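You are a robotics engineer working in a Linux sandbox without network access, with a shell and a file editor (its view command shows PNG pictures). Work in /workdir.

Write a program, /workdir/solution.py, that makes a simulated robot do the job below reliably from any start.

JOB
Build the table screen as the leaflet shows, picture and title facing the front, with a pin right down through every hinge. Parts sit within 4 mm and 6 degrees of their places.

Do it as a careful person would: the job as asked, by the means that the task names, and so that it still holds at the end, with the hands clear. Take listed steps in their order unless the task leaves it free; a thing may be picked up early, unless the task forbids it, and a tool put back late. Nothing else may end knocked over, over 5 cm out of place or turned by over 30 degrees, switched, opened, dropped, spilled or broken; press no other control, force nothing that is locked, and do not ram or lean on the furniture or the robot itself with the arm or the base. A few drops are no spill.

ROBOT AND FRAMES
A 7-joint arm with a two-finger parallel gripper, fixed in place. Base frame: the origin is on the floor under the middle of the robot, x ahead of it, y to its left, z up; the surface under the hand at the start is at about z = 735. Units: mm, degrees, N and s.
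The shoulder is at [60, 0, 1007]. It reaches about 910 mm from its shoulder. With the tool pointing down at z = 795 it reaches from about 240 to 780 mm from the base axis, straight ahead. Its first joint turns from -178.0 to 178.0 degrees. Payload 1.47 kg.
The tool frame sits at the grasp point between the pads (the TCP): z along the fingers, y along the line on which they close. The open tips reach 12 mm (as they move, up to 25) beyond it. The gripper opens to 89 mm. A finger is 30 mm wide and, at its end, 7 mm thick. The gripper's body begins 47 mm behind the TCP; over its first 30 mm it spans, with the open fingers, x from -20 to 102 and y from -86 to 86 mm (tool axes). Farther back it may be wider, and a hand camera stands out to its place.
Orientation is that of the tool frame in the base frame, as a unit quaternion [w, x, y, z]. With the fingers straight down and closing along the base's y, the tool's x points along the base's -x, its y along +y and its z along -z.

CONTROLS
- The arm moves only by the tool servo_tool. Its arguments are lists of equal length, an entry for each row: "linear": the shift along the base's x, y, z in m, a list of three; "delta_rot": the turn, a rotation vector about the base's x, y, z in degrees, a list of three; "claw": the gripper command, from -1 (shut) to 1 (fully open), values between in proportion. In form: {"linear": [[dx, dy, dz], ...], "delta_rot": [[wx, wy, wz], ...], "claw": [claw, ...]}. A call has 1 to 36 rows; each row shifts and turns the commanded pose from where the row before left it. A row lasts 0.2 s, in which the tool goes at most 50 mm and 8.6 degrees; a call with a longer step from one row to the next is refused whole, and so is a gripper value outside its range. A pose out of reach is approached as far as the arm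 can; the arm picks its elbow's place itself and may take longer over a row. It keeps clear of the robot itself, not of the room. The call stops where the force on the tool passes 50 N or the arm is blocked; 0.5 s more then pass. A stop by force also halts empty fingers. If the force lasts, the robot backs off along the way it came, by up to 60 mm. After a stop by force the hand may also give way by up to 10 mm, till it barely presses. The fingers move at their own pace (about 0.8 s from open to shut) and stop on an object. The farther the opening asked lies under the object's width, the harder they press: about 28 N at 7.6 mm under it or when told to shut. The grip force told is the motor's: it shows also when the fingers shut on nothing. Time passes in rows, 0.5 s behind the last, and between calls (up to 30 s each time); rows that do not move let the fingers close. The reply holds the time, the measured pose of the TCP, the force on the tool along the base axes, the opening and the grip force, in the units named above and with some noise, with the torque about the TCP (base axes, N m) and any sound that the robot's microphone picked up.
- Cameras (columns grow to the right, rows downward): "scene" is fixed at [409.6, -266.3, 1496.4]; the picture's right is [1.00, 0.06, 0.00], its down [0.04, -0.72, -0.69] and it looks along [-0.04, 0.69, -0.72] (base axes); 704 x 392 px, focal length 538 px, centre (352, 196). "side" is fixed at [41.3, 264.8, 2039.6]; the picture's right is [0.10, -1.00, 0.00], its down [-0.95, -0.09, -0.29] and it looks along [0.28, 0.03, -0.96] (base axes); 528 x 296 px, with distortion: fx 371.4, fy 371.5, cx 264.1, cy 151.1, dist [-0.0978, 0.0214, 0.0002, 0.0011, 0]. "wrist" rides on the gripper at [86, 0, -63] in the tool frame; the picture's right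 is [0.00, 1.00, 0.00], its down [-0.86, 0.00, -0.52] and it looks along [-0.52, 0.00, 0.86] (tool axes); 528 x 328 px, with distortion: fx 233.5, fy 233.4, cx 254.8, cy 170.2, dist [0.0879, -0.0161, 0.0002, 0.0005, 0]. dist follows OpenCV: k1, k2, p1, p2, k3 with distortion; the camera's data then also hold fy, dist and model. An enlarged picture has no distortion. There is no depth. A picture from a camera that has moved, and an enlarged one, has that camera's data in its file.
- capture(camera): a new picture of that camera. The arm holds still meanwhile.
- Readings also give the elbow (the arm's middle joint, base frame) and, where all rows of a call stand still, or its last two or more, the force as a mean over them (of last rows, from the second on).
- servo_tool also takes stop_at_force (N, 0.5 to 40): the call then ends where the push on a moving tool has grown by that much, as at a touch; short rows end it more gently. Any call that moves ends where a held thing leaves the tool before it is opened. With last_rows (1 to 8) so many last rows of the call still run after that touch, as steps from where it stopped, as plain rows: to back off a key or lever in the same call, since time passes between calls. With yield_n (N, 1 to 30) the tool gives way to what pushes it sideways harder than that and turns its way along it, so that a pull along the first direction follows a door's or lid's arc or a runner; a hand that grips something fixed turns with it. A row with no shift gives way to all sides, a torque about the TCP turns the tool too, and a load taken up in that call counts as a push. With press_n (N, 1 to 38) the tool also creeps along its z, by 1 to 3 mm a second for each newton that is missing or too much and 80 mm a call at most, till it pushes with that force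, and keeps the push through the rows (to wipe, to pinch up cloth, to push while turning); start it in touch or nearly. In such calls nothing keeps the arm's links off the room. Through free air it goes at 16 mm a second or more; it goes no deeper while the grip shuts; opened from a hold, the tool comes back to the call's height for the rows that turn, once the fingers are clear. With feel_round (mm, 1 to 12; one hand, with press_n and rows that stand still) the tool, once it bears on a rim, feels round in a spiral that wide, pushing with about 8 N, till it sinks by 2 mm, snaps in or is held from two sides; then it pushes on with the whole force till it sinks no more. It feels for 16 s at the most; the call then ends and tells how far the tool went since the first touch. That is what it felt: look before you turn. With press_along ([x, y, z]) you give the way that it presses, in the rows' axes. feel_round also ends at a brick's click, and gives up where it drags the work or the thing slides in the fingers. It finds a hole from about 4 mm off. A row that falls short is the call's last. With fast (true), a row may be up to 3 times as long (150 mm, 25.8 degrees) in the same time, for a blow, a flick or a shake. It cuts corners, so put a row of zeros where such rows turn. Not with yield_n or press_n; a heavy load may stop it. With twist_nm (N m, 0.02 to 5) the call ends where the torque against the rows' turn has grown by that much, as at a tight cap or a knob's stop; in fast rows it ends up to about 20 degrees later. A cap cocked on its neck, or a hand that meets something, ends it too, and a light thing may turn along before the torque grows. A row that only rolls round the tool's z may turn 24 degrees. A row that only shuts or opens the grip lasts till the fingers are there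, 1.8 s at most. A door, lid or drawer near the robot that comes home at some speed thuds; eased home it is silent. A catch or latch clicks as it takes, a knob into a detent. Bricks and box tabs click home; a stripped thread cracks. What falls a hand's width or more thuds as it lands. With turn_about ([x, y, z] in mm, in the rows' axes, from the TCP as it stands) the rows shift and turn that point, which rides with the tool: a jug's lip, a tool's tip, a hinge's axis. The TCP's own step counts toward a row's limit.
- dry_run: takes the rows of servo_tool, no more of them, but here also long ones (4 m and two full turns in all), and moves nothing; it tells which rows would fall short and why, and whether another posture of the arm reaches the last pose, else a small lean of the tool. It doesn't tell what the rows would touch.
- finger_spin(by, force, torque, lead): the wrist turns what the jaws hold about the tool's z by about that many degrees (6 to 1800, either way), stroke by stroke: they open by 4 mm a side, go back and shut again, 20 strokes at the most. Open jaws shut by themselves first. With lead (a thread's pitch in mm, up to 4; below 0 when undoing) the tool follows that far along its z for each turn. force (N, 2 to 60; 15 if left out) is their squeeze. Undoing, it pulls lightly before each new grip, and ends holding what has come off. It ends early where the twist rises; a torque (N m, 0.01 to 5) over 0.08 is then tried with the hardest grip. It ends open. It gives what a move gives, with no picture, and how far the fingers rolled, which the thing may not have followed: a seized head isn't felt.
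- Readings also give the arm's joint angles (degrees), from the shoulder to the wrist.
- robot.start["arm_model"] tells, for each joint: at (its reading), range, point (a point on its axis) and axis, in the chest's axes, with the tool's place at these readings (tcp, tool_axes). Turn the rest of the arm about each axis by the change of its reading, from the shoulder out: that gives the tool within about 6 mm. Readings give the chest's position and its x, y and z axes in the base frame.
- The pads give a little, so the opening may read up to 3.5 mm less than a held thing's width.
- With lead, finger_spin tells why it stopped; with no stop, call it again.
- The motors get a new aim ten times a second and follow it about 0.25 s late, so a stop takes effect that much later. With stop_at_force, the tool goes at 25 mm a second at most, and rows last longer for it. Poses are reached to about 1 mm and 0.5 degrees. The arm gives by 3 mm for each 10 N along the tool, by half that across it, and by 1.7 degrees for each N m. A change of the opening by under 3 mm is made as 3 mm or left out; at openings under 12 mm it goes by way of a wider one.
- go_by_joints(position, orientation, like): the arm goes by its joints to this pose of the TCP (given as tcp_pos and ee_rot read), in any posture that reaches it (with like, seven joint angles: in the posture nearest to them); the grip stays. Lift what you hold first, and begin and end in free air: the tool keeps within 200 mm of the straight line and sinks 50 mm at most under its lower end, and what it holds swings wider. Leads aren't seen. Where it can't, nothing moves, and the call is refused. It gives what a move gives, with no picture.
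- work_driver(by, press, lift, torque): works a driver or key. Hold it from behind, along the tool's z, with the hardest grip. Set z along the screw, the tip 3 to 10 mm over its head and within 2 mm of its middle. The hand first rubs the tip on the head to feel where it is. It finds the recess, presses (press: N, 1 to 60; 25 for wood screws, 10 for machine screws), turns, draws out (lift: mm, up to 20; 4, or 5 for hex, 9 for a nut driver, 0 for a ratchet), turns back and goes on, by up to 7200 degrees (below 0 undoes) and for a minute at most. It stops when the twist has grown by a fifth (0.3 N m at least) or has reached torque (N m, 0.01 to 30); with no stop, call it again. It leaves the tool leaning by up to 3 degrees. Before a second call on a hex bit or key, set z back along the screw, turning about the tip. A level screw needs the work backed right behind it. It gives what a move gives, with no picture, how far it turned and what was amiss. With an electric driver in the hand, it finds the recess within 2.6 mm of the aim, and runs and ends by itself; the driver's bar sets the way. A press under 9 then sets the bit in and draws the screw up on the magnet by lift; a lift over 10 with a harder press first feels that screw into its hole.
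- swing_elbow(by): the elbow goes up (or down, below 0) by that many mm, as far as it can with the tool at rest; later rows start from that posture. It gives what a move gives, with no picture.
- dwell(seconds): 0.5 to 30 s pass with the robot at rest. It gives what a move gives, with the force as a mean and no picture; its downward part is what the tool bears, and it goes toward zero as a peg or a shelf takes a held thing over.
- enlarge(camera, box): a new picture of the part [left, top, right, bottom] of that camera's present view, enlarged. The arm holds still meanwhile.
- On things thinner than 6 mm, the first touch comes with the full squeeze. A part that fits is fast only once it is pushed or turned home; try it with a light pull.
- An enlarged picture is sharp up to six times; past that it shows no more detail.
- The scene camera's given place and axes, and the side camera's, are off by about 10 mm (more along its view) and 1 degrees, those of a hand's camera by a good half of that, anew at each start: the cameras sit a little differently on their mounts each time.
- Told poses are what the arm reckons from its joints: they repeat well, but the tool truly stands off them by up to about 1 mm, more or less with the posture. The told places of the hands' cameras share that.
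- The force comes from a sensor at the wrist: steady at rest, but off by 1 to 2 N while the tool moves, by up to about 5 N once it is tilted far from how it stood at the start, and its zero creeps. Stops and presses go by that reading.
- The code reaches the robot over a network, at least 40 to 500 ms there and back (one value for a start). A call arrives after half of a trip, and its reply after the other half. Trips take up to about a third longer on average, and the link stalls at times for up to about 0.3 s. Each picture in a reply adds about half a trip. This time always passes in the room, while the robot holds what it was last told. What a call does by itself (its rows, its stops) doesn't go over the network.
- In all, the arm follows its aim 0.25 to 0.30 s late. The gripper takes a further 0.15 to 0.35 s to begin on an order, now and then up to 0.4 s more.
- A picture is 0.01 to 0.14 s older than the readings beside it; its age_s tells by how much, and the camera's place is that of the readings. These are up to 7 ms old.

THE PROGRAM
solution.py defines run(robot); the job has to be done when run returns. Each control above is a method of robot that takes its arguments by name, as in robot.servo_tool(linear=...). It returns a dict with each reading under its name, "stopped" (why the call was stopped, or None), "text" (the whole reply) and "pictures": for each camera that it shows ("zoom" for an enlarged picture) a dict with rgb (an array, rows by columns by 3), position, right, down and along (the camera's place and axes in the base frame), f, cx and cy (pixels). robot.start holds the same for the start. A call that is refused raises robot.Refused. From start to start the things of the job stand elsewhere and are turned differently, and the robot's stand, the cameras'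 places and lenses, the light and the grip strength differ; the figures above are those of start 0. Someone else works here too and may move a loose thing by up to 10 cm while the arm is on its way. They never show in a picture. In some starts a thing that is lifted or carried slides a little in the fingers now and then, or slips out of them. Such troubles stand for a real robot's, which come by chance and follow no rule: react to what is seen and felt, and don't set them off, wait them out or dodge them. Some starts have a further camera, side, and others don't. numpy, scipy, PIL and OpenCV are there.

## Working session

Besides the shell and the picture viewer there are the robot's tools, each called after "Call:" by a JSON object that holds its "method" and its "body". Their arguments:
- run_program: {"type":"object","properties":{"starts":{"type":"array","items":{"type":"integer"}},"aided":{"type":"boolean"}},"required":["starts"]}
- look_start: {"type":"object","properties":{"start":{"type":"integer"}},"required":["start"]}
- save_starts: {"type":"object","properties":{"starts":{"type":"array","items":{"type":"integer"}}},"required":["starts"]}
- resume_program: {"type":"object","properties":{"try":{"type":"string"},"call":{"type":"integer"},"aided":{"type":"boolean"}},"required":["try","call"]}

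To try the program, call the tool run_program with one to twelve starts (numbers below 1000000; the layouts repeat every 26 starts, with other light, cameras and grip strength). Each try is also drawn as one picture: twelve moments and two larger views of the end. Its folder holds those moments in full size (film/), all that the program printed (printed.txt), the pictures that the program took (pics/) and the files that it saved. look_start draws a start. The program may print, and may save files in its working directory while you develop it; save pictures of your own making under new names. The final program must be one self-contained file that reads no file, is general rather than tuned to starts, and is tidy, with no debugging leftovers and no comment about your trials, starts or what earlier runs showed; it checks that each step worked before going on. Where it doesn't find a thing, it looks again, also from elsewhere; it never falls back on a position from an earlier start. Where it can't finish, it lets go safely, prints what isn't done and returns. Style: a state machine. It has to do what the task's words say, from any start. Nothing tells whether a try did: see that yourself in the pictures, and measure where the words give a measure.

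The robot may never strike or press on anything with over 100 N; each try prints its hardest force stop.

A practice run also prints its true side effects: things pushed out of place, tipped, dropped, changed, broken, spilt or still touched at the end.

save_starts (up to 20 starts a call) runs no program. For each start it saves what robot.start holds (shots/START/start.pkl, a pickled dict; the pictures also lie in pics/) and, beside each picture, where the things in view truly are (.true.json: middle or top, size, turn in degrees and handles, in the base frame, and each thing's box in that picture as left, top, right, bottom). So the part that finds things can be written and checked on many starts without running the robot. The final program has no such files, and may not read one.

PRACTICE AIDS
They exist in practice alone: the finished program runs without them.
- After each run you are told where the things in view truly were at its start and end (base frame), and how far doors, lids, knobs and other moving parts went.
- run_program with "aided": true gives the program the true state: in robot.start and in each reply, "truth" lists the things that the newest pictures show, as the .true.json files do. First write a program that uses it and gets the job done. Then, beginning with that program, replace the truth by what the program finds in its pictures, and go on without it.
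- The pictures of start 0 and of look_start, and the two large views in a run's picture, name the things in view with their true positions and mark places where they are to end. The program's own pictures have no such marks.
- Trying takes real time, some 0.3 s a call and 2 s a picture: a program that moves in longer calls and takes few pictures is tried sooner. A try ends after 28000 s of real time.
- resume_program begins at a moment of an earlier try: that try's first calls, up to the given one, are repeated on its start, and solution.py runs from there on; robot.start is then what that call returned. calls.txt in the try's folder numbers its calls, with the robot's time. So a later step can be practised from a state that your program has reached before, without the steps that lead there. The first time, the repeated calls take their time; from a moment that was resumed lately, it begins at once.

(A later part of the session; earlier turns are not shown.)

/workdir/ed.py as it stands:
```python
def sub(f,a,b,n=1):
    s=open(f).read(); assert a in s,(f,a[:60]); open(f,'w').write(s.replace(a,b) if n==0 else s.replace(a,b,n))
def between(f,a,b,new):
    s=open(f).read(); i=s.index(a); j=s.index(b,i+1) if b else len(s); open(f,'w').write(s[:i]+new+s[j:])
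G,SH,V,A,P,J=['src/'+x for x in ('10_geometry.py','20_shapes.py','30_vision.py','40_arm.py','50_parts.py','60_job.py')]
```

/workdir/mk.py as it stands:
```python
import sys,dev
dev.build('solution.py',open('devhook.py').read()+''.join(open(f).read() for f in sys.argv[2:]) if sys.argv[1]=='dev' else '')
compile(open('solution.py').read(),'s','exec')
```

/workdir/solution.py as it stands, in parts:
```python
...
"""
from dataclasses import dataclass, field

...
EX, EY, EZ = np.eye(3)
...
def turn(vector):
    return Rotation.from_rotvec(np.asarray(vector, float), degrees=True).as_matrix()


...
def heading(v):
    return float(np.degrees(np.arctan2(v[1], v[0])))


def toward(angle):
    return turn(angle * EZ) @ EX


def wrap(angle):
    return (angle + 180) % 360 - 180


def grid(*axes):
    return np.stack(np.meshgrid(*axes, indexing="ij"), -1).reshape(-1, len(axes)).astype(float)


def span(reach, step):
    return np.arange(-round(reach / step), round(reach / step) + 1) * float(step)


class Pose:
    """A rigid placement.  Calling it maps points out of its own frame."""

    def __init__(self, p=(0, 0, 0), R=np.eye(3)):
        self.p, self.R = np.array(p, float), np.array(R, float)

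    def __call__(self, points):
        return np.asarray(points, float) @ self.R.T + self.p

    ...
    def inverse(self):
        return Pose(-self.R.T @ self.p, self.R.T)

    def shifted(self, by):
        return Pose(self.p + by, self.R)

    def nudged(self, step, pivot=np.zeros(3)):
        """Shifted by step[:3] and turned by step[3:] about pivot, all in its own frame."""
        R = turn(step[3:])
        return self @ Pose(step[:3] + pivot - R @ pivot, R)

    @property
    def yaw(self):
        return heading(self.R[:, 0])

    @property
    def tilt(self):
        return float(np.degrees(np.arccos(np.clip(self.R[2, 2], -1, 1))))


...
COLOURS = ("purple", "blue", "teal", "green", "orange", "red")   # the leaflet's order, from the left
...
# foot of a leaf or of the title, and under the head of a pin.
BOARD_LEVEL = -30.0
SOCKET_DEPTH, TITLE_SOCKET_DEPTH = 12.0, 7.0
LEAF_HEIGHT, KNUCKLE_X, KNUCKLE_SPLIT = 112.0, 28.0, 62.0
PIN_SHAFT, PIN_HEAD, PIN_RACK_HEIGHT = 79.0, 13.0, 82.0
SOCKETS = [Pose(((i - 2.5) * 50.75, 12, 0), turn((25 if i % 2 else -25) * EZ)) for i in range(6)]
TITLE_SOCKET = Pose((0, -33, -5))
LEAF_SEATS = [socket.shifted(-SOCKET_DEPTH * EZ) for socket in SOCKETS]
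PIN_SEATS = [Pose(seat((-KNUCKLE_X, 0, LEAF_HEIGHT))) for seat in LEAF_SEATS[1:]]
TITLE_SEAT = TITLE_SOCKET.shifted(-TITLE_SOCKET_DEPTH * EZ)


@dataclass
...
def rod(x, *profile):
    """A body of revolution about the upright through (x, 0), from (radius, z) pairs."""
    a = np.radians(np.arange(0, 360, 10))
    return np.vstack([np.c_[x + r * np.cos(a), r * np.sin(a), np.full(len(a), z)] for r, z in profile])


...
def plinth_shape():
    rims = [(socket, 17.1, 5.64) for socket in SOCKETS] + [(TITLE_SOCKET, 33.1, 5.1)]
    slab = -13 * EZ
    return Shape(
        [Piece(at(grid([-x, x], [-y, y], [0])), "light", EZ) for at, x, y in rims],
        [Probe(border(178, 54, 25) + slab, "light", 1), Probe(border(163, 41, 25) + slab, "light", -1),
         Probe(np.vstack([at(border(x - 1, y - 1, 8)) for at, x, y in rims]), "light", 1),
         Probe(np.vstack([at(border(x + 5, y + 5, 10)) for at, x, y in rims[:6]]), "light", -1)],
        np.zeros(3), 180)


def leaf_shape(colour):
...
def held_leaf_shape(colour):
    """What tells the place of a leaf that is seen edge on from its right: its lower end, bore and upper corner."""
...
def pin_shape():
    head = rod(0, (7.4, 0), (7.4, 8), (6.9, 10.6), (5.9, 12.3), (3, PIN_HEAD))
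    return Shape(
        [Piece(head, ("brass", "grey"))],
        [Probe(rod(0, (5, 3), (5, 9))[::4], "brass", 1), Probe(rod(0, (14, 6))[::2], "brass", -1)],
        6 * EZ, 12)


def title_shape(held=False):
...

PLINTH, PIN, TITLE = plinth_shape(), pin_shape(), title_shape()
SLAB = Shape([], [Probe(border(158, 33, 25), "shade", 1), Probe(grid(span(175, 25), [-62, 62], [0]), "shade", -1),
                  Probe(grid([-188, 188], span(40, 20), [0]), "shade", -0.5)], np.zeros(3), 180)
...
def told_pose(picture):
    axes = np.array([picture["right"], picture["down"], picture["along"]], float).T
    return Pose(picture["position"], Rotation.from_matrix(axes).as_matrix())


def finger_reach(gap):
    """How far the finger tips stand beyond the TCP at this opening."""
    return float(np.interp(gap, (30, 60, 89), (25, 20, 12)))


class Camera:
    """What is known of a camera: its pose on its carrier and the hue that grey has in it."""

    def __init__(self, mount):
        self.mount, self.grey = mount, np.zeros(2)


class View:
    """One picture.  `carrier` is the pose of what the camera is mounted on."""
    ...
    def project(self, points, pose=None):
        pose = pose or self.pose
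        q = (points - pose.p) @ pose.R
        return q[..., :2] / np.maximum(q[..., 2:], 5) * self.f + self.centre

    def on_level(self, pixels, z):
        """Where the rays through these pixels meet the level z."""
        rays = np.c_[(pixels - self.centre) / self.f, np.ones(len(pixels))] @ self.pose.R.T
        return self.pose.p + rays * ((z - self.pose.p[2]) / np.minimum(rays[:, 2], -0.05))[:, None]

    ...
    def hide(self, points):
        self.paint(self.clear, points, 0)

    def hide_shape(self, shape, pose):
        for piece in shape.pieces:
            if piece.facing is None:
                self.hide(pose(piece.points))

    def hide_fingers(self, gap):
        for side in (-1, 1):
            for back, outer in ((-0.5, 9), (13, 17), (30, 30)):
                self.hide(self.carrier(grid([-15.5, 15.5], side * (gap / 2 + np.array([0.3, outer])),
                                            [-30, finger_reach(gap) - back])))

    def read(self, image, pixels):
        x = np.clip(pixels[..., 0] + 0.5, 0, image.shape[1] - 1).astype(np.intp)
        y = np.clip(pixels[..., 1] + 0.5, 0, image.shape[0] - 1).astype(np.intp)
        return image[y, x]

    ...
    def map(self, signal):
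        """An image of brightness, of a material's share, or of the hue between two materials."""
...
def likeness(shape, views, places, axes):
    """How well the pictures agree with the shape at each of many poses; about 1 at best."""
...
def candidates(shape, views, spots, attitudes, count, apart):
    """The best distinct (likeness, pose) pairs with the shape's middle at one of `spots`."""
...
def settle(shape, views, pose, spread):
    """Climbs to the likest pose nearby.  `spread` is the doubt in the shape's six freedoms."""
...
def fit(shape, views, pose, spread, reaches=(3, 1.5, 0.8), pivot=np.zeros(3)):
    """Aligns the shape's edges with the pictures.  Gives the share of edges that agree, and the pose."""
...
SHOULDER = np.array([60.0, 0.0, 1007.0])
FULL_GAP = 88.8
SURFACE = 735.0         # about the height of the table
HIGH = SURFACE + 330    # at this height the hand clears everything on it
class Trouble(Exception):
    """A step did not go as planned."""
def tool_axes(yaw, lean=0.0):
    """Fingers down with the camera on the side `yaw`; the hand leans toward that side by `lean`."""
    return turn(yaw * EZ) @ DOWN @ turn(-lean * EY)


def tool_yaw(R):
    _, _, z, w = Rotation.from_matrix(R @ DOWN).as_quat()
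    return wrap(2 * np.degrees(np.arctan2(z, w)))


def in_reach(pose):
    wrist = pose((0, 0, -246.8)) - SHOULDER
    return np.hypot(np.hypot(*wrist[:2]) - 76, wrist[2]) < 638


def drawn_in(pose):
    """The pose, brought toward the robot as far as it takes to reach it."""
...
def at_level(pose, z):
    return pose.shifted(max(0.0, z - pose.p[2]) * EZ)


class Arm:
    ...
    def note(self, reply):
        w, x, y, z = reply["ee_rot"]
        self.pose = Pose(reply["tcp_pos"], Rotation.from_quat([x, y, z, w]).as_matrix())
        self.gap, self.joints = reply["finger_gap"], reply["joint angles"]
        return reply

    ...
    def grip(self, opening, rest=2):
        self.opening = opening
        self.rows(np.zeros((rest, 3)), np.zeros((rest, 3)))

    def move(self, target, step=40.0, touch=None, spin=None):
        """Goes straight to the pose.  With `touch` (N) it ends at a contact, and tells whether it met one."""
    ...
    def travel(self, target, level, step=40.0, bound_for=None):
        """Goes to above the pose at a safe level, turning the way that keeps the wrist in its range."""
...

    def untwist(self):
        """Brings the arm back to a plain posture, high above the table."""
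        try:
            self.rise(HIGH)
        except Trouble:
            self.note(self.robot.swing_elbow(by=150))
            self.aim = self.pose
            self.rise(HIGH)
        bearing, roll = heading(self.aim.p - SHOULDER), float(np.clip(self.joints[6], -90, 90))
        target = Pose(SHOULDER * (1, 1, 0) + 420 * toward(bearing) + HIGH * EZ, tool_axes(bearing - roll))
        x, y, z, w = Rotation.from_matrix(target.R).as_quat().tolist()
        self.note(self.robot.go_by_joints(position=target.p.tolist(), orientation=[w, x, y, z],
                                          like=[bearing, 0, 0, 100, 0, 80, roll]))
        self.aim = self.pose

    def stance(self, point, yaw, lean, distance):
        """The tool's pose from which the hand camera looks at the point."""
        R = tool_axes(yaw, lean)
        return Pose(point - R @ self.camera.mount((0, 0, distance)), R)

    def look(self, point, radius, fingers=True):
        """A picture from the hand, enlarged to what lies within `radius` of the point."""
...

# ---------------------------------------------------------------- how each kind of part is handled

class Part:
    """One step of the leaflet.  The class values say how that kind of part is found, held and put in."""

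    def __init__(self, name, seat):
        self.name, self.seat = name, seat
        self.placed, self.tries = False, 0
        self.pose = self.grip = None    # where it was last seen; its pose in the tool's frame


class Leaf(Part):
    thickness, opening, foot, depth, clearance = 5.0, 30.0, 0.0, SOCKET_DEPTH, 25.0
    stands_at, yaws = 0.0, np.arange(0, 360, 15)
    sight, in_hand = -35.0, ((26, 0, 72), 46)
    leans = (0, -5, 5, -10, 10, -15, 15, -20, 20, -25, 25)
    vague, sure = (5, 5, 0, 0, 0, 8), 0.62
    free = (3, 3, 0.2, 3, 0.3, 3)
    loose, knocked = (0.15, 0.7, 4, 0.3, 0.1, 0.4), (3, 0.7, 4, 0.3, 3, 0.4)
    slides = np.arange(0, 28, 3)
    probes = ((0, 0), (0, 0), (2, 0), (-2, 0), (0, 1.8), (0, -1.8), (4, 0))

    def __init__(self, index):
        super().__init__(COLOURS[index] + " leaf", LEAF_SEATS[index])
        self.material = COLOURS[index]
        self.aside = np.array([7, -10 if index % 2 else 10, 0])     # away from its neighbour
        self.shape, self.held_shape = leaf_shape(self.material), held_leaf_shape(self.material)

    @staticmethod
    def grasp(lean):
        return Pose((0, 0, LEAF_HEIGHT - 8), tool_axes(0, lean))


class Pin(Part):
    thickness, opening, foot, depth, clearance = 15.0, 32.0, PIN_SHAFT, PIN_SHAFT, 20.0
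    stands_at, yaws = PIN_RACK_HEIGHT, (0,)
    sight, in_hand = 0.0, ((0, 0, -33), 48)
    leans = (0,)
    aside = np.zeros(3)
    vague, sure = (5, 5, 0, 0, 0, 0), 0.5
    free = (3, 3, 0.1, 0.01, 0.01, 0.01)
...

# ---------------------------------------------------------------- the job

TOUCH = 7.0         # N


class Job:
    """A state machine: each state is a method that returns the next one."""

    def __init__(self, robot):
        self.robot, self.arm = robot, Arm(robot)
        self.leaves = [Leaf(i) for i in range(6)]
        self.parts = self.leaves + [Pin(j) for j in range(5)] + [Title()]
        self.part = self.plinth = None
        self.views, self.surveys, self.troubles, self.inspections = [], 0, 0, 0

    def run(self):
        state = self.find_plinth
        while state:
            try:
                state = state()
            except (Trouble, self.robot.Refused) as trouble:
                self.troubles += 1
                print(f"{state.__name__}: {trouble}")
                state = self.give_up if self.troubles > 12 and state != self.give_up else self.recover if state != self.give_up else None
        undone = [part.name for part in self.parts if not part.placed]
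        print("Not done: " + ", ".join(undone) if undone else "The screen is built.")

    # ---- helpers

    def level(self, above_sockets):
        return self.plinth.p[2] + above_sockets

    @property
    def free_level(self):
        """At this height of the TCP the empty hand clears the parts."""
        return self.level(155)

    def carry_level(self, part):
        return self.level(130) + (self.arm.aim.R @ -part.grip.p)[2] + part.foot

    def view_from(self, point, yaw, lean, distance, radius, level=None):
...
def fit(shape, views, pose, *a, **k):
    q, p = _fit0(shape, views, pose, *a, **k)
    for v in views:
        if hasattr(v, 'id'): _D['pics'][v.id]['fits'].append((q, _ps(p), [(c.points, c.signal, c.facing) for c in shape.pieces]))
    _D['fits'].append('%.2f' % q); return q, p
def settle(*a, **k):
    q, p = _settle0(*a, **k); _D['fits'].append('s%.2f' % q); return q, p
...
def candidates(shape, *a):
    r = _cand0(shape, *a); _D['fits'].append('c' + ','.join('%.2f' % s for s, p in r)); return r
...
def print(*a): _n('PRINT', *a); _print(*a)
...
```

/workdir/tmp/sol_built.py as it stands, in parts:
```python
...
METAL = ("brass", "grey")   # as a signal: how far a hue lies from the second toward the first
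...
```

```bash
cd /workdir && cat > e2.py <<'E'
from ed import *
sub(G,'from dataclasses import dataclass, field','from dataclasses import dataclass')
sub(G,'''class Pose:''','''def block(step, *ranges):
    """Points that fill a box, about `step` apart."""
    return grid(*(np.linspace(low, high, max(2, round((high - low) / step) + 1)) for low, high in ranges))


def attitudes_of(yaws, *tips):
    """Every way to tip a thing by one of these rotation vectors and then to turn it about the upright."""
    return np.array([turn(yaw * EZ) @ turn(tip) for tip in tips for yaw in yaws])


class Pose:''')
sub(G,'''    @property
    def yaw(self):''','''    def turned(self, angle):
        return self @ Pose(R=turn(angle * EZ))

    @property
    def yaw(self):''')
sub(SH,'''BOARD_LEVEL = -30.0
''','''BOARD_LEVEL, TABLE_LEVEL = -30.0, -42.0
''')
sub(SH,'''TITLE_SEAT = TITLE_SOCKET.shifted(-TITLE_SOCKET_DEPTH * EZ)
''','''TITLE_SEAT = TITLE_SOCKET.shifted(-TITLE_SOCKET_DEPTH * EZ)
RIMS = [(socket, 17.1, 5.64) for socket in SOCKETS] + [(TITLE_SOCKET, 33.1, 5.1)]
''')
sub(SH,'''    rims = [(socket, 17.1, 5.64) for socket in SOCKETS] + [(TITLE_SOCKET, 33.1, 5.1)]
''','')
sub(SH,'in rims','in RIMS',0)
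sub(SH,'''PLINTH, PIN, TITLE = plinth_shape(), pin_shape(), title_shape()
''','''PLINTH = plinth_shape()
''')
sub(V,'''class Camera:''','''FINGER = ((-0.5, 9), (13, 17), (30, 30))     # (distance from its tip, thickness from there on)


class Camera:''')
sub(V,'in ((-0.5, 9), (13, 17), (30, 30)):','in FINGER:')
sub(A,'''def in_reach(pose):
    wrist = pose((0, 0, -246.8)) - SHOULDER
    return np.hypot(np.hypot(*wrist[:2]) - 76, wrist[2]) < 638
''','''def tool_tilt(pose):
    return 180 - pose.tilt


def wrist_of(pose):
    """Where the wrist is, from the shoulder, with the tool at this pose."""
    return pose((0, 0, -246.8)) - SHOULDER


def wrist_roll(pose):
    """About what the last joint reads with the tool at this pose."""
    return wrap(heading(wrist_of(pose)) - tool_yaw(pose.R))


def in_reach(pose):
    wrist = wrist_of(pose)
    return np.hypot(np.hypot(*wrist[:2]) - 76, wrist[2]) < 638
''')
between(A,'    def untwist','    def stance','''    def swing(self, target):
        """Goes by the joints to high above the pose, into a plain posture."""
        try:
            self.rise(HIGH - 100, 25)
            self.rise(HIGH, 25)
        except Trouble:
            self.note(self.robot.swing_elbow(by=150))
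            self.aim = self.pose
            self.rise(HIGH, 25)
        above = drawn_in(at_level(target, HIGH))
        x, y, z, w = Rotation.from_matrix(above.R).as_quat().tolist()
        self.note(self.robot.go_by_joints(position=above.p.tolist(), orientation=[w, x, y, z],
                                          like=[heading(wrist_of(above)), 0, 0, 100, 0, 80, wrist_roll(above)]))
        self.aim = self.pose

    def untwist(self):
        bearing, roll = heading(self.aim.p - SHOULDER), float(np.clip(self.joints[6], -90, 90))
        self.swing(Pose(SHOULDER + 420 * toward(bearing), tool_axes(bearing - roll)))

''')
open(P,'w').write('''# ---------------------------------------------------------------- how each kind of part is handled

class Part:
    """One step of the leaflet.  Each kind of part gives these class values, in its own frame:

    body, holder        bounds of the part and of the holder that it comes in
    stands_at, yaws     the height of its frame over the board, and the turns to look for, in the holder
    sights              the sides from which it is looked at
    vague, free, sure   the doubt in its pose before and in the fit of its edges; the agreement needed
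    thickness, opening  the gap of the fingers on it, and before they take it
    leans               how the hand may lean in that grasp
    in_hand             the point and radius to look at while it is held
    loose, slides       the doubt in its pose in the fingers; how far it may have slid down
    depth, clearance    how deep it goes into its seat; how high over that it is held first
    probes              the offsets at which it is tried, till it goes in
    rests, roam         the attitudes and heights that it may have after a fall; the doubt in them
    variants            the turns that look much the same
    pinches             where a fallen one can be taken: (point, the hand's yaw, width)
    lays, holder_yaws   the tips in which it may be laid down; the turns in which it fits a holder
    """

    def __init__(self, name, seat):
        self.name, self.seat = name, seat
        self.placed, self.lost, self.tries = False, False, 0
        self.pose = self.home = None        # where it was last seen; where it stood in its holder
        self.grip = self.width = None       # its pose in the tool's frame and the fingers' gap, while held
        self.berths = []                    # where it can be set down from that grip


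FLIPS = turn([(0, 0, 0), (0, 0, 180), (0, 180, 0), (180, 0, 0)])
ALL_ROUND = np.arange(0, 360, 15)


class Leaf(Part):
    body, holder = grid([-33, 33], [-6, 6], [0, 113]), grid([-23, 23], [-9, 9], [0, 12])
    stands_at, yaws, sights = 0.0, ALL_ROUND, (-35,)
    vague, free, sure = (5, 5, 0, 0, 0, 8), (3, 3, 0.2, 3, 0.3, 3), 0.62
    thickness, opening, leans = 5.0, 30.0, (0, -5, 5, -10, 10, -15, 15, -20, 20, -25, 25)
    in_hand = ((26, 0, 72), 46)
    loose, slides = ((0.15, 0.7, 4, 0.3, 0.1, 0.4), (3, 0.7, 4, 0.3, 3, 0.4)), np.arange(0, 28, 3)
    depth, clearance = SOCKET_DEPTH, 25.0
    probes = ((0, 0), (0, 0), (2, 0), (-2, 0), (0, 1.8), (0, -1.8), (4, 0))
    rests = ((attitudes_of(ALL_ROUND, 0 * EX), (62, 76, 92)),
             (attitudes_of(ALL_ROUND, 90 * EX, -90 * EX), (4, 12, 22, 34)),
             (attitudes_of(ALL_ROUND, 90 * EY, -90 * EY), (23, 40, 53)))
    roam, variants = (5, 6, 5, 9, 7, 9), FLIPS
    lays, holder_yaws = (90 * EX, -90 * EX, 90 * EY, -90 * EY), (0, 180)

    def __init__(self, index):
        super().__init__(COLOURS[index] + " leaf", LEAF_SEATS[index])
        self.material = COLOURS[index]
        self.aside = np.array([7, -10 if index % 2 else 10, 0])     # away from its neighbour
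        self.shape, self.held_shape = leaf_shape(self.material), held_leaf_shape(self.material)
        self.bare = self.rough = leaf_shape(self.material, bare=True)
        knuckle = 9.0 * (index > 0)
        self.pinches = [((-knuckle / 2, 0, z), 90, 45.8 + knuckle) for z in (76, 94)] + [((0, 0, 88), 0, 6.4)]

    @staticmethod
    def grasp(lean):
        return Pose((0, 0, LEAF_HEIGHT - 8), tool_axes(0, lean))


class Pin(Part):
    body, holder = grid([-8, 8], [-8, 8], [-PIN_SHAFT, PIN_HEAD]), grid([-48, 48], [-13, 13], [-10, 0])
    stands_at, yaws, sights = PIN_RACK_HEIGHT, (0,), (0, -110)
    vague, free, sure = (5, 5, 0, 0, 0, 0), (3, 3, 0.1, 0.01, 0.01, 0.01), 0.5
    thickness, opening, leans = 15.0, 32.0, (0,)
    in_hand = ((0, 0, -33), 48)
    loose, slides = ((1.5, 0.7, 4, 0.01, 0.01, 0.01),), (0, 3, 6, 9)
    depth, clearance = PIN_SHAFT, 20.0
    probes = ((0, 0), (0, 0), (2.5, 0), (-2.5, 0), (5, 0), (-5, 0))
    rests = ((np.eye(3)[None], (-5, 7, 15, 24, 37)),)
    roam, variants = (4, 4, 5, 0, 0, 0), attitudes_of(range(0, 360, 2), *np.outer(range(62, 116, 4), EX))
    pinches = (((0, 0, 4.5), 90, 14.8), ((0, 0, -22), 90, 3.2))
    lays, holder_yaws = (86 * EX,), ALL_ROUND
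    material, aside, bare = "brass", np.zeros(3), pin_shape(bare=True)
    shape = held_shape = rough = pin_shape()

    def __init__(self, index):
        super().__init__(f"pin {index + 1}", PIN_SEATS[index])
        self.index = index

    @staticmethod
    def grasp(lean):
        return Pose((0, 0, 26.5), tool_axes(0, lean))


class Title(Part):
    body, holder = grid([-30, 30], [-2.5, 2.5], [0, 25]), grid([-37, 37], [-8, 8], [0, 9])
    stands_at, yaws, sights = 0.0, np.arange(0, 360, 10), (-60,)
    vague, free, sure = (10, 5, 0, 0, 0, 8), (3, 3, 0.2, 1, 0.2, 3), 0.65
    thickness, opening, leans = 60.0, 76.0, (15,)
    in_hand = ((0, 0, 12), 32)
    loose, slides = ((0.7, 0.7, 3, 0.5, 0.4, 0.4),), (0, 2.5, 5, 7.5, 10)
    depth, clearance = TITLE_SOCKET_DEPTH, 14.0
    probes = ((0, 0), (0, 0), (0, -1.3), (0, 1.3), (2, 0), (-2, 0), (0, -2.6), (0, 2.6))
    rests = ((attitudes_of(ALL_ROUND, 0 * EX), (12, 20, 29)),
             (attitudes_of(ALL_ROUND, 90 * EX, -90 * EX), (2, 7, 19, 30)))
    roam, variants = (5, 6, 5, 9, 7, 9), FLIPS
    pinches = (((0, 0, 19), 90, 59.6), ((0, 0, 12), 90, 59.6), ((0, 0, 6), 90, 59.6))
    lays, holder_yaws = (-90 * EX,), (0, 180)
    material, aside, shape = METAL, -6 * EY, title_shape()
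    held_shape = bare = rough = title_shape(bare=True)

    def __init__(self):
        super().__init__("title plate", TITLE_SEAT)

    @staticmethod
    def grasp(lean):
        R = tool_axes(-90, lean)
        return Pose(14.5 * EZ - 20 * R[:, 2], R)
''')
open('src/55_righting.py','w').write('''# ---------------------------------------------------------------- righting a fallen part

SPARE = 14.0    # by this much the fingers open wider than a fallen part


def hand_points(width):
    """All that the hand takes up, in the tool's frame, as it closes on that width."""
    half = [block(5, (-15, 15), (gap / 2, gap / 2 + outer), (-47, finger_reach(gap) - max(back, 0)))
            for gap in (width, width + SPARE) for back, outer in FINGER]
    half += [block(12, (-24, 24), (0, 90), (-80, -43)), block(12, (20, 106), (0, 32), (-95, -43)),
             block(20, (-48, 48), (0, 70), (-170, -80)), block(25, (-65, 65), (0, 65), (-330, -170))]
    return np.vstack([np.vstack(half) * (1, side, 1) for side in (-1, 1)])


def comfortable(tool):
    return tool_tilt(tool) < 63 and abs(wrist_roll(tool)) < 165 and in_reach(tool.shifted(45 * EZ))


@dataclass
class Plan:
    grasp: Pose     # of the tool, in the part's frame
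    width: float
    berths: list    # (the part's pose, how far above that it has to be let go), the best first
    cost: float


class Righting:
    """Plans how to bring a fallen part into a holder, if need be by way of another place to lie."""

    def __init__(self, part, blocks, holders, clearings):
        self.part, self.holders, self.clearings = part, holders, clearings
        self.hands = {width: hand_points(width) for _, _, width in part.pinches}
        self.heights = np.zeros((2000, 2000), np.float32)
        for points in sorted(blocks, key=lambda points: points[:, 2].max()):
            cv2.fillConvexPoly(self.heights, cv2.convexHull(self.cells(points)), points[:, 2].max())

    @staticmethod
    def cells(points):
        return (points[:, :2] + 1000).round().clip(0, 1999).astype(np.int32)

    def clearance(self, points):
        x, y = self.cells(points).T
        return (points[:, 2] - self.heights[y, x]).min()

    def grasps(self, pose):
        """(grasp, width, cost) of each way to take the part at this pose, with as much of the pads as there is room for."""
        for rank, (point, yaw, width) in enumerate(self.part.pinches):
            for side, lean in grid([0, 180], range(-150, 151, 5)):
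                R = tool_axes(yaw + side, lean)
                lower_corner = np.array([-np.sign(pose.R[2] @ R[:, 0]), 0, 1])
                for inset in (15, 10, 7, 5.5, 4.5, 3.6, 2.8, 2.3, 1.8, 1.2):
                    grasp = Pose(point - R @ (lower_corner * (np.array([15, 0, finger_reach(width)]) - inset)), R)
                    tool = pose @ grasp
                    if not comfortable(tool) or grasp.inverse()(self.part.body)[:, 2].min() < -42:
                        continue
                    if self.clearance(tool(self.hands[width])) > -0.3:
                        yield grasp, width, 6 * rank + 10 / inset + (tool_tilt(tool) / 10) ** 2
                        break

    def moves(self, grasps, places, drop):
        """The plans by which the part gets to one of the places and falls by no more than `drop` there."""
        plans = []
        for grasp, width, cost in grasps:
            berths = []
            for place in places:
                tool = place @ grasp
                if comfortable(tool):
                    short = max(0.0, 0.5 - self.clearance(tool(self.hands[width])))
                    if short <= drop:
                        berths.append(((tool_tilt(tool) / 10) ** 2 + (wrist_roll(tool) / 100) ** 4 + short / 3, place, short))
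            berths.sort(key=lambda berth: berth[0])
            if berths:
                plans.append(Plan(grasp, width, [berth[1:] for berth in berths], cost + berths[0][0]))
        return sorted(plans, key=lambda plan: plan.cost)

    def lying_places(self, near):
        """Poses in which the part lies on bare board with room round it, the nearest first."""
        part = self.part
        room = block(8, *zip(part.body.min(0) - 22, part.body.max(0) + 22))
        for spot in sorted(self.clearings, key=lambda spot: np.linalg.norm(spot - near)):
            for R in attitudes_of(range(0, 360, 30), *part.lays):
                place = Pose(spot - R @ part.body.mean(0), R)
                x, y = self.cells(place(room)).T
                if abs(self.heights[y, x] - spot[2]).max() < 1:
                    yield place.shifted((spot[2] - place(part.body)[:, 2].min()) * EZ)

    def plans(self, pose):
        grasps, drop = list(self.grasps(pose)), self.part.depth - 4
        yield from self.moves(grasps, self.holders, drop)[:4]
        for place in self.lying_places(pose.p) if grasps else ():
            plans = self.moves(grasps, [place], 3)
            if plans and self.moves(self.grasps(place), self.holders, drop):
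                yield plans[0]
''')
open(J,'w').write('''# ---------------------------------------------------------------- the job

TOUCH = 7.0         # N


class Job:
    """A state machine: each state is a method that returns the next one.

    find_plinth, calibrate and survey come first.  Then each part goes through choose, align_hinge (a pin),
    locate, pick, carry, insert, release and check, and inspect ends the job.  A part that is not where it
    should be goes through search, lift_fallen and set_down; any other trouble leads to recover.
    """

    def __init__(self, robot):
        self.robot, self.arm = robot, Arm(robot)
        self.leaves = [Leaf(i) for i in range(6)]
        self.parts = self.leaves + [Pin(j) for j in range(5)] + [Title()]
        self.part = self.plinth = None
        self.calibrated = False
        self.views, self.surveys = [], 0    # pictures of the board; the surveys since anything was touched
        self.troubles = 0

    def run(self):
        state = self.find_plinth
        while state:
            try:
                state = state()
            except (Trouble, self.robot.Refused) as trouble:
                print(f"{state.__name__}: {trouble}")
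                if state == self.give_up:
                    break
                self.troubles += 1
                state = self.recover if self.troubles < 20 else self.give_up
        undone = [part.name for part in self.parts if not part.placed]
        print("Not done: " + ", ".join(undone) if undone else "The screen is built.")

    # ---- helpers

    def level(self, above_sockets):
        return self.plinth.p[2] + above_sockets

    @property
    def free_level(self):
        """At this height of the TCP the empty hand clears the parts."""
        return self.level(155)

    @property
    def carry_level(self):
        """At this height of the TCP the held part clears the others."""
        return self.level(130) - (self.part.grip(self.part.body.mean(0) * (0, 0, 1)) @ self.arm.aim.R.T)[2] + np.ptp(self.part.body[:, 2]) / 2

    def view_from(self, point, yaw, lean, distance, radius, level=None):
        if self.arm.twisted:
            self.arm.untwist()
        self.arm.travel(self.arm.stance(point, yaw, lean, distance), level or self.free_level)
        return self.arm.look(point, radius)

    def holding(self):
        part = self.part
        return bool(part and part.grip) and abs(self.arm.gap - part.width) < min(3, part.width / 2)

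    # ---- finding the plinth

    def slab_candidates(self, views):
        spots = grid(span(800, 12), span(800, 12), [SURFACE + 30])
        spots = spots[abs(np.hypot(*spots[:, :2].T) - 525) < 275]
        found = []
        for view in views:
            pixels = view.project(spots)
            dark = view.read(view.map("shade"), pixels) * view.read(view.clear, pixels) > 0.3
            found += candidates(SLAB, [view], spots[dark], attitudes_of(np.arange(0, 180, 7.5), 0 * EX), 2, 100)
        return [pose for score, pose in sorted(found, key=lambda pair: -pair[0]) if score > 0.45][:4]

    def hide_placed(self, view, plinth):
        for part in self.parts:
            if part.placed:
                view.hide_shape(part.shape, plinth @ self.plinth.inverse() @ part.pose)

    def sight_plinth(self, guess):
        """Looks at the plinth from above.  Gives its pose, or None where it isn't there."""
        view = self.view_from(guess.p, guess.yaw + 30, -10, 380, 190, HIGH)
        rise, tilt = (0.01, 0.001) if self.calibrated else (15, 1)
        _, pose = max((settle(PLINTH, [view], guess.turned(flip), (20, 20, rise, 0, 0, 5)) for flip in (0, 180)),
                      key=lambda pair: pair[0])
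        self.hide_placed(view, pose)
        agreement, pose = fit(PLINTH, [view], pose, (9, 9, rise, tilt, tilt, 2))
        return pose if agreement > 0.6 else None

    def follow_plinth(self, plinth):
        """Takes note that the board stands elsewhere, with all that is on it."""
        if self.calibrated:
            shift = plinth @ self.plinth.inverse()
            for part in self.parts:
                part.pose, part.home = part.pose and shift @ part.pose, part.home and shift @ part.home
                part.berths = [(shift @ place, short) for place, short in part.berths]
        self.plinth, self.views, self.surveys = plinth, [], 0

    def find_plinth(self):
        views = [View(picture, Camera(told_pose(picture))) for picture in self.robot.start["pictures"].values()]
        for bearing in (None, 0, 45, 90, -45, -90):
            if bearing is not None:
                views = [self.view_from(520 * toward(bearing) + SURFACE * EZ, bearing + 90, -15, 430, 400, HIGH)]
            for guess in self.slab_candidates(views):
                z = self.plinth.p[2] if self.calibrated else guess.p[2] + 12
                guess = Pose(np.r_[guess.p[:2], z], guess.R).turned(180 * (wrap(guess.yaw - heading(guess.p)) < 0))
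                plinth = self.sight_plinth(guess)
                if plinth:
                    self.follow_plinth(plinth)
                    return self.resume if self.calibrated else self.calibrate
        print("The plinth is nowhere to be seen.")
        return self.give_up

    def calibrate(self):
        sightings = []
        for x, yaw, lean, distance in ((0, 180, -25, 300), (0, 180, 10, 260), (-100, 150, 0, 240), (-90, 90, -25, 260),
                                       (90, 90, -25, 260), (100, 30, 0, 240), (0, 0, 10, 260), (0, 0, -25, 300),
                                       (-80, -25, 0, 240), (0, -40, 0, 400)):
            view = self.view_from(self.plinth((x, 0, 0)), self.plinth.yaw + yaw, lean, distance, 0.37 * distance)
            _, pose = settle(PLINTH, [view], self.plinth, (12, 12, 10, 0, 0, 1.5))
            agreement, pose = fit(PLINTH, [view], pose, (9, 9, 9, 1, 1, 2))
            if agreement > 0.6:
                sightings.append((view, pose))
        if len(sightings) < 7:
            raise Trouble("too few clear views of the plinth")
        agreement, self.plinth = calibrate(self.arm.camera, sightings)
        if agreement < 0.6:
            raise Trouble("the views of the plinth disagree")
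        self.calibrated = True
        return self.survey

    # ---- finding the parts

    def photograph_board(self):
        """Takes pictures of the whole board; from other places each time that nothing came of it."""
        rounds = (((-290, -80, -110, 10), (-110, -130, -130, 10), (110, -130, -50, 10), (290, -80, -70, 10)),
                  ((280, -50, 0, -15), (90, -90, 30, -15), (-90, -90, 150, -15), (-280, -50, 180, -15)),
                  ((-260, -110, -170, -25), (-80, -130, 120, -25), (80, -130, 60, -25), (260, -110, -10, -25)))
        self.arm.rise(self.free_level)
        self.arm.grip(FULL_GAP)
        views = [self.view_from(self.plinth((x, y, 10)), self.plinth.yaw + yaw, lean, 360, 160)
                 for x, y, yaw, lean in rounds[self.surveys % len(rounds)]]
        for view in views:
            self.hide_placed(view, self.plinth)
        self.views = self.views[-4:] + views if self.surveys else views
        self.surveys += 1

    def survey(self):
        self.photograph_board()
        return self.choose

    def spots(self, material, height):
        """Places at that height over the board where the pictures show the material."""
        points = [np.zeros((0, 3))]
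        for view in self.views:
            rows, columns = np.nonzero((view.map(material) > 0.5) & (view.clear > 0))
            points.append(view.on_level(np.c_[columns, rows], self.level(BOARD_LEVEL + height)))
        local = self.plinth.inverse()(np.vstack(points))
        local = local[(abs(local[:, 0]) < 440) & (abs(local[:, 1] + 80) < 180)]
        cells = np.unique((local[:, :2] / 4).round(), axis=0) * 4
        return self.plinth(np.c_[cells, np.full(len(cells), BOARD_LEVEL + height)])

    def whereabouts(self, part, least=0.3):
        """Where the survey seems to show the part as it stands in a holder, the likeliest first."""
        spots = self.spots(part.material, part.stands_at + part.shape.middle[2])
        spots = spots[(abs(self.plinth.inverse()(spots)[:, :2]) > (175, 50)).any(1)]
        attitudes = self.plinth.R @ attitudes_of(part.yaws, 0 * EX)
        found = candidates(part.shape, self.views, spots, attitudes, 5, max(20, part.shape.radius))
        return [pose for score, pose in found if score > least]

    def examine(self, part, guess):
        """Looks at a standing part from close by.  Gives its pose, or None where it isn't there."""
        shape = part.shape
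        for _ in range(3):
            view = self.view_from(guess(shape.middle), guess.yaw + part.sights[0], 0, 230, shape.radius + 20)
            results = []
            for flip in (0, 180)[:1 + shape.flat]:
                score, pose = settle(shape, [view], guess.turned(flip), part.vague)
                agreement, pose = fit(shape, [view], pose, part.free, (5, 2.5, 1.2, 0.8))
                results.append((score + agreement / 4, score, agreement, pose))
            _, score, agreement, pose = max(results, key=lambda result: result[0])
            if score < 0.5 or agreement < 0.35:
                return None
            if np.linalg.norm(pose.p - guess.p) < 12 and abs(wrap(pose.yaw - guess.yaw)) < 25 and agreement > part.sure:
                return pose
            guess = pose
        return None

    def choose(self):
        part = self.part = next((part for part in self.parts if not part.placed), None)
        if part is None:
            return self.inspect
        if not self.views or (isinstance(part, Title) and not part.lost and not self.surveys):
            return self.survey
        part.tries += 1
        if part.tries > 10:
            return self.give_up
        return self.align_hinge if isinstance(part, Pin) else self.search if part.lost else self.locate

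    def locate(self):
        part = self.part
        self.arm.rise(self.free_level)
        self.arm.grip(max(part.opening, 60))
        for guess in self.whereabouts(part):
            pose = self.examine(part, guess)
            if pose:
                part.pose = part.home = Pose(pose.p, turn(pose.yaw * EZ))
                return self.pick
        return self.search if self.surveys else self.survey

    # ---- moving a part

    def take(self, grasp, width):
        """Lowers the open fingers round the part, grips it and lifts it."""
        arm, part = self.arm, self.part
        target = part.pose @ grasp
        arm.move(target.shifted(45 * EZ))
        part.lost, self.surveys = True, 0
        if arm.move(target, 3, TOUCH) and arm.pose.p[2] > target.p[2] + 1.5:
            raise Trouble(f"the fingers met something over the {part.name}")
        arm.grip(0)
        for view in self.views:
            view.hide_shape(part.shape, part.pose)
        part.grip, part.width = grasp.inverse(), width
        if not self.holding():
            raise Trouble(f"the fingers missed the {part.name}")
        arm.move(drawn_in(target.shifted((20 - part.body[:, 2].min()) * EZ)), 10)

    def pick(self):
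        arm, part = self.arm, self.part
        seat = self.plinth @ part.seat
        grasps = [part.grasp(lean) for lean in part.leans]
        grasp = next((g for g in grasps if all(in_reach((at @ g).shifted(45 * EZ)) for at in (part.pose, seat))), None)
        if grasp is None:
            return self.lift_fallen
        arm.opening, part.berths = part.opening, [(part.pose, 0.0)]
        arm.travel((part.pose @ grasp).shifted(45 * EZ), self.free_level, bound_for=seat.p)
        self.take(grasp, part.thickness)
        return self.carry

    def hold_at(self, pose, step, touch=None):
        """Moves the held part to the pose.  Tells whether it met something."""
        met = self.arm.move(pose @ self.part.grip.inverse(), step, touch)
        if not self.holding():
            raise Trouble(f"the {self.part.name} slipped out")
        return met

    def hover(self, seat, aside):
        return seat @ Pose(aside + (self.part.depth + self.part.clearance) * EZ)

    def carry(self):
        arm, part = self.arm, self.part
        hover = self.hover(self.plinth @ part.seat, part.aside)
        target, level = hover @ part.grip.inverse(), self.carry_level
        arm.rise(level, 25)
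        if isinstance(part, Title) and abs(wrap(tool_yaw(target.R) - tool_yaw(arm.aim.R))) < 15:
            arm.move(drawn_in(at_level(target, level)), 30)
        else:
            arm.travel(target, level, 30)
        self.hold_at(hover, 5, TOUCH)
        return self.insert

    def see_grip(self):
        """Sees how the part sits in the fingers.  Gives the picture, with the hand and the part blotted out."""
        arm, part = self.arm, self.part
        held = arm.pose @ part.grip
        view = arm.look(held(part.in_hand[0]), part.in_hand[1], fingers=not isinstance(part, Leaf))
        pivot = part.grip.inverse()((0, 0, 10))
        for spread in part.loose:
            agreement, pose = max((fit(part.held_shape, [view], held.shifted(-slide * EZ), spread, (2.5, 1.2, 0.6), pivot)
                                   for slide in part.slides), key=lambda pair: pair[0] + 0.003 * pair[1].p[2])
            if agreement > 0.6:
                held, part.grip = pose, view.carrier.inverse() @ pose
                break
        view.hide_fingers(arm.gap)
        view.hide_shape(part.shape, held)
        return view

    def see_seat(self):
        """Gives the held part's seat as seen from here."""
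        part, view = self.part, self.see_grip()
        if isinstance(part, Pin):
            leaf = self.leaves[part.index + 1]
            agreement, pose = fit(leaf.shape, [view], leaf.pose, (1, 1, 0.05, 0.5, 0.05, 0.3), (2, 1, 0.6))
            seat = Pose(pose((-KNUCKLE_X, 0, LEAF_HEIGHT)), self.plinth.R)
        elif isinstance(part, Title):
            return self.plinth @ part.seat
        else:
            self.hide_placed(view, self.plinth)
            agreement, plinth = fit(PLINTH, [view], self.plinth, (1, 1, 0.05, 0.01, 0.01, 0.03), (2, 1, 0.8))
            seat = plinth @ part.seat
        if agreement < 0.45:
            raise Trouble(f"the seat of the {part.name} is not where it was")
        return seat

    def lower_into(self, see, probes, aside=np.zeros(3), short=0.0):
        """Feels the held part into the seat that `see` gives, to `short` of the end.  Tells whether it went in."""
        arm, part = self.arm, self.part
        for x, y in probes:
            seat = see()
            way = ((aside * (1, 0, 0) + (x, y, part.depth + 6), 3), ((x, y, part.depth + 4), 2),
                   ((x, y, short or -3), 1.2 if part.depth < 20 else 2.5))
            for place, step in way:
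                if self.hold_at(seat @ Pose(place), step, TOUCH):
                    break
            height = (arm.pose @ part.grip).p[2] - seat.p[2]
            if height < min(part.depth - 3, 6 + short):
                return True
            arm.move(arm.aim.shifted(max(part.depth + 8 - height, 5) * EZ), 5)
            self.hold_at(self.hover(seat, aside), 5, TOUCH)
        return False

    def insert(self):
        return self.release if self.lower_into(self.see_seat, self.part.probes, self.part.aside) else self.set_down

    def let_go(self):
        arm, part = self.arm, self.part
        arm.grip(*((13, 5) if part.width < 8 else (part.width + SPARE, 2)))
        part.grip = None
        arm.move(drawn_in(arm.aim.shifted(45 * EZ)), 12)

    def release(self):
        self.let_go()
        return self.check

    # ---- checking

    def seen_in_seat(self, part):
        """Looks at the part's seat.  Gives the part's pose there, or None where it isn't there."""
        seat, shape = self.plinth @ part.seat, part.shape
        self.arm.opening = max(part.opening, 60)
        views = [self.view_from(seat(shape.middle), seat.yaw + sight, 0, 230, shape.radius + 20) for sight in part.sights]
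        if isinstance(part, Pin):
            spread, starts = (2, 2, 4, 0.01, 0.01, 0.01), [seat.shifted(proud * EZ) for proud in range(0, 50, 6)]
        else:
            spread, starts = (1, 1, 1, 3, 0.5, 1), [seat @ Pose(R=turn(lean * EX)) for lean in (0, -4.5, 4.5)]
        agreement, pose = max((fit(shape, views, start, spread) for start in starts), key=lambda pair: pair[0])
        return pose if agreement > 0.45 else None

    def straighten(self, leaf):
        """A leaf has play in its socket; fingers that close round it without gripping set it upright."""
        arm = self.arm
        target = self.plinth @ leaf.seat @ leaf.grasp(0)
        arm.opening = 34
        arm.travel(target.shifted(45 * EZ), self.free_level)
        if not arm.move(target.shifted(12 * EZ), 3, TOUCH):
            arm.grip(8, 4)
            arm.grip(13, 4)
        arm.move(target.shifted(45 * EZ), 12)

    def press_home(self, pin):
        """Pushes a pin that stands proud down with the tips of the shut fingers."""
        arm, seat = self.arm, self.plinth @ pin.seat
        tips = Pose((0, 0, PIN_HEAD + finger_reach(0)), tool_axes(0))
        above = (pin.pose @ tips).shifted(15 * EZ)
        arm.opening = 0
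        arm.travel(above, self.free_level)
        arm.move(above)
        arm.move(above.shifted((seat.p[2] - pin.pose.p[2] - 18) * EZ), 2, 2 * TOUCH)
        arm.move(above, 12)

    def stands_right(self, part):
        """Sees that the part is in its seat, and sets it right where it leans or stands proud."""
        seat, middle = self.plinth @ part.seat, part.shape.middle
        for touch_ups in range(3, -1, -1):
            pose = self.seen_in_seat(part)
            if pose is None:
                return False
            part.pose = pose
            if touch_ups and isinstance(part, Leaf) and pose.tilt > 1.5:
                self.straighten(part)
            elif touch_ups and isinstance(part, Pin) and pose.p[2] > seat.p[2] + 1.8:
                self.press_home(part)
            else:
                return np.linalg.norm(pose(middle) - seat(middle)) < 3

    def check(self):
        self.part.placed = self.stands_right(self.part)
        return self.choose

    def align_hinge(self):
        """Both leaves have to stand upright for their knuckles to line up; a pinned leaf does."""
        index = self.part.index
        for leaf in self.leaves[index + bool(index):index + 2]:
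            if not self.stands_right(leaf):
                leaf.placed = False
                return self.choose
        return self.locate

    def inspect(self):
        """A last look at the whole screen, from two sides.  The pins hold the leaves in their sockets."""
        middle = self.plinth((0, 0, 60))
        self.arm.opening = FULL_GAP
        views = [self.view_from(middle, self.plinth.yaw + side, 5, 330, 115) for side in (-130, -50)]
        for part in self.parts[len(self.leaves):]:
            agreement, pose = fit(part.shape, views, part.pose, (2, 2, 2, 0.01, 0.01, 0.01))
            if agreement < 0.4 or np.linalg.norm(pose.p - self.plinth(part.seat.p)) > 3:
                part.placed = self.stands_right(part)
        return self.withdraw if all(part.placed for part in self.parts) else self.choose

    def withdraw(self):
        self.arm.rise(HIGH)
        return None

    # ---- a part that has fallen or strayed

    def standing_blocks(self):
        """Bounds of the other parts, and of the rack."""
        blocks = [part.pose(part.body) for part in self.parts if part.placed]
        blocks += [part.home(part.holder) for part in self.parts if part.home and isinstance(part, Pin)]
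        kinds = {part.shape.radius if isinstance(part, Pin) else part.name: part
                 for part in self.parts if not part.placed and part.shape is not self.part.shape}
        for part in kinds.values():
            for pose in self.whereabouts(part, 0.65):
                blocks += [pose(part.body), pose(part.holder)]
        return blocks

    def fixed_blocks(self):
        """Bounds of the table, the board, the plinth, the holders, the leaflet behind them and the robot's foot."""
        local = [grid([-700, 700], [-700, 700], [TABLE_LEVEL]), grid([-400, 400], [-215, 105], [BOARD_LEVEL]),
                 grid([-171, 171], [-46, 46], [-13]), grid([-500, 500], [110, 300], [240])]
        local += [grid([-180, 180], [-55, 55], [-15]) * 0 + grid(x * np.array([146, 181]), y * np.array([25, 56]), [-14])
                  for x in (-1, 1) for y in (-1, 1)]
        local += [at(grid([-x - 1, x + 1], [-y - 1, y + 1], [0])) for at, x, y in RIMS]
        return ([self.plinth(points) for points in local] + [rod(0, (150, HIGH + 200))]
                + [part.home(part.holder) for part in self.parts if part.home])

    def strays(self, blocks):
        """Where a new survey seems to show the part, in any attitude, the likeliest first."""
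        part, found = self.part, []
        for _ in range(1 if self.surveys else 2):
            self.photograph_board()
        material = part.rough.probes[-1].signal if isinstance(part, Title) else part.material
        if material == "brass":
            blocks = blocks + [self.plinth(at(grid([-x - 1, x + 1], [-y - 1, y + 1], [-10, 1]))) for at, x, y in RIMS]
        for view in self.views:
            for points in blocks:
                view.hide(points)
        for attitudes, heights in part.rests:
            spots = np.vstack([self.spots(material, height) for height in heights])
            found += candidates(part.rough, self.views, spots, attitudes, 8, 30)
        return [pose for score, pose in sorted(found, key=lambda pair: -pair[0]) if score > 0.3][:8]

    def study(self, guess, blocks):
        """Looks at the part from three sides.  Gives its pose in any attitude, or None where it isn't there."""
        part, shape, views = self.part, self.part.bare, []
        middle = guess(shape.middle)
        for side in (-115, 0, 115):
            views.append(self.view_from(middle, heading(middle - SHOULDER) + side, 3, 290, shape.radius + 25))
            for points in blocks:
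                views[-1].hide(points)
            if len(views) > 1:
                score, pose = settle(part.rough, views, guess, part.roam)
                if score < 0.3:
                    return None
        attitudes = pose.R @ part.variants
        places, results = pose(shape.middle) - attitudes @ shape.middle, []
        spin = 0.01 if isinstance(part, Pin) else 3
        for k in np.argsort(-likeness(shape, views, places, attitudes))[:4]:
            score, pose = settle(shape, views, Pose(places[k], attitudes[k]), (2.5, 2.5, 2.5, 4, 3, spin))
            agreement, pose = fit(shape, views, pose, (3, 3, 3, 3, 3, spin), (3, 2, 1.2, 0.8), shape.middle)
            results.append((agreement + score / 2, score, agreement, pose))
        _, score, agreement, pose = max(results, key=lambda result: result[0])
        return pose if score > 0.6 and agreement > 0.5 else None

    def search(self):
        """Looks for the part where it was last seen, and then all over the board."""
        part, blocks = self.part, self.standing_blocks()
        self.arm.rise(self.free_level)
        self.arm.grip(FULL_GAP)
        pose = part.pose and self.study(part.pose, blocks)
        pose = pose or next(filter(None, (self.study(guess, blocks) for guess in self.strays(blocks))), None)
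        if pose is None:
            return self.choose
        part.pose, seat = pose, self.plinth @ part.seat
        if np.linalg.norm(pose(part.body) - seat(part.body), axis=1).max() < 3:
            part.placed = True
            return self.choose
        if pose.tilt > 7:
            return self.lift_fallen
        part.pose = Pose(pose.p, turn(pose.yaw * EZ))
        return self.pick

    def lift_fallen(self):
        """Takes the part with the hand aslant, so that it can be stood in an empty holder."""
        arm, part = self.arm, self.part
        holders = [other.home.turned(yaw) for other in self.parts for yaw in part.holder_yaws
                   if type(other) is type(part) and other.home and (other.placed or other is part)]
        blocks = self.fixed_blocks() + self.standing_blocks()
        clearings = self.plinth(grid(span(330, 30), range(-180, 61, 30), [BOARD_LEVEL]))
        for plan in Righting(part, blocks, holders, clearings).plans(part.pose):
            try:
                arm.swing(part.pose @ plan.grasp)
            except self.robot.Refused:
                continue
            arm.grip(plan.width + SPARE)
            part.berths = plan.berths
            arm.move(drawn_in(at_level(part.pose @ plan.grasp, self.level(190))))
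            self.take(plan.grasp, plan.width)
            return self.set_down
        print(f"There is no room to take the {part.name}.")
        return self.give_up

    def see_bare_grip(self):
        """Sees how a part that was taken aslant sits in the fingers; it may have turned about their line."""
        arm, part = self.arm, self.part
        held, pivot = arm.pose @ part.grip, part.grip.inverse()((0, 0, finger_reach(part.width) - 5))
        view = arm.look(held(part.body.mean(0)), 0.62 * np.ptp(part.body, axis=0).max())
        line = abs(part.grip.R[1])
        spread = np.r_[1.5 - 1.2 * line, 0.2 + 3 * line]
        agreement, pose = max((fit(part.bare, [view], held.nudged(np.r_[0, 0, -slide, 0, 0, 0]), spread, pivot=pivot)
                               for slide in part.slides[:4]), key=lambda pair: pair[0])
        if agreement > 0.55:
            part.grip = view.carrier.inverse() @ pose

    def set_down(self):
        """Brings the held part to the first of its berths that the arm reaches, and lets go of it there."""
        arm, part = self.arm, self.part
        for place, short in part.berths:
            try:
                arm.swing(place @ part.grip.inverse())
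                break
            except self.robot.Refused:
                continue
        else:
            raise Trouble(f"no place for the {part.name} is in reach")
        arm.move(drawn_in(at_level(place @ part.grip.inverse(), self.carry_level)), 25)
        upright = place.tilt < 1
        self.hold_at(self.hover(place, 0) if upright else place.shifted(20 * EZ), 5, TOUCH)

        def see():
            self.see_bare_grip()
            return place
        along = part.grip.R[1, :2]
        probes = [a * along + b * along[::-1] * (1, -1)
                  for a, b in ((0, 0), (0, 0), (0, 1.7), (0, -1.7), (1.7, 0), (-1.7, 0), (0, 3.4), (0, -3.4))]
        if not (upright and self.lower_into(see, probes, short=short)):
            self.hold_at(place.shifted(short * EZ), 2, TOUCH)
        self.let_go()
        part.pose = place
        arm.untwist()
        return self.choose

    # ---- when things go wrong

    def recover(self):
        """Gets the hand clear and the arm into a plain posture, and sees that the plinth is still there."""
        arm, part = self.arm, self.part
        if part and not self.holding():
            arm.grip(max(arm.opening, min(arm.gap + SPARE, FULL_GAP), 30))
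        arm.move(drawn_in(arm.aim.shifted(45 * EZ * (arm.aim.p[2] < HIGH - 45))), 12)
        arm.untwist()
        plinth = self.calibrated and self.sight_plinth(self.plinth)
        if not plinth:
            return self.find_plinth
        if np.linalg.norm(plinth(PLINTH.probes[0].points) - self.plinth(PLINTH.probes[0].points), axis=1).max() > 2:
            self.follow_plinth(plinth)
        return self.resume

    def resume(self):
        if self.holding():
            return self.set_down
        if self.part and self.part.grip:
            self.part.grip = None
            return self.check
        return self.choose

    def give_up(self):
        """Lowers whatever is in the hand till it rests, lets go and withdraws."""
        if self.holding():
            self.arm.move(self.arm.aim.shifted((self.level(TABLE_LEVEL) - self.arm.aim.p[2]) * EZ), 5, TOUCH)
            self.let_go()
        return self.withdraw


def run(robot):
    Job(robot).run()
''')
E
python3 e2.py && python3 mk.py final && python3 -c "import solution" && wc -l solution.py
```

```text
1453 solution.py
```

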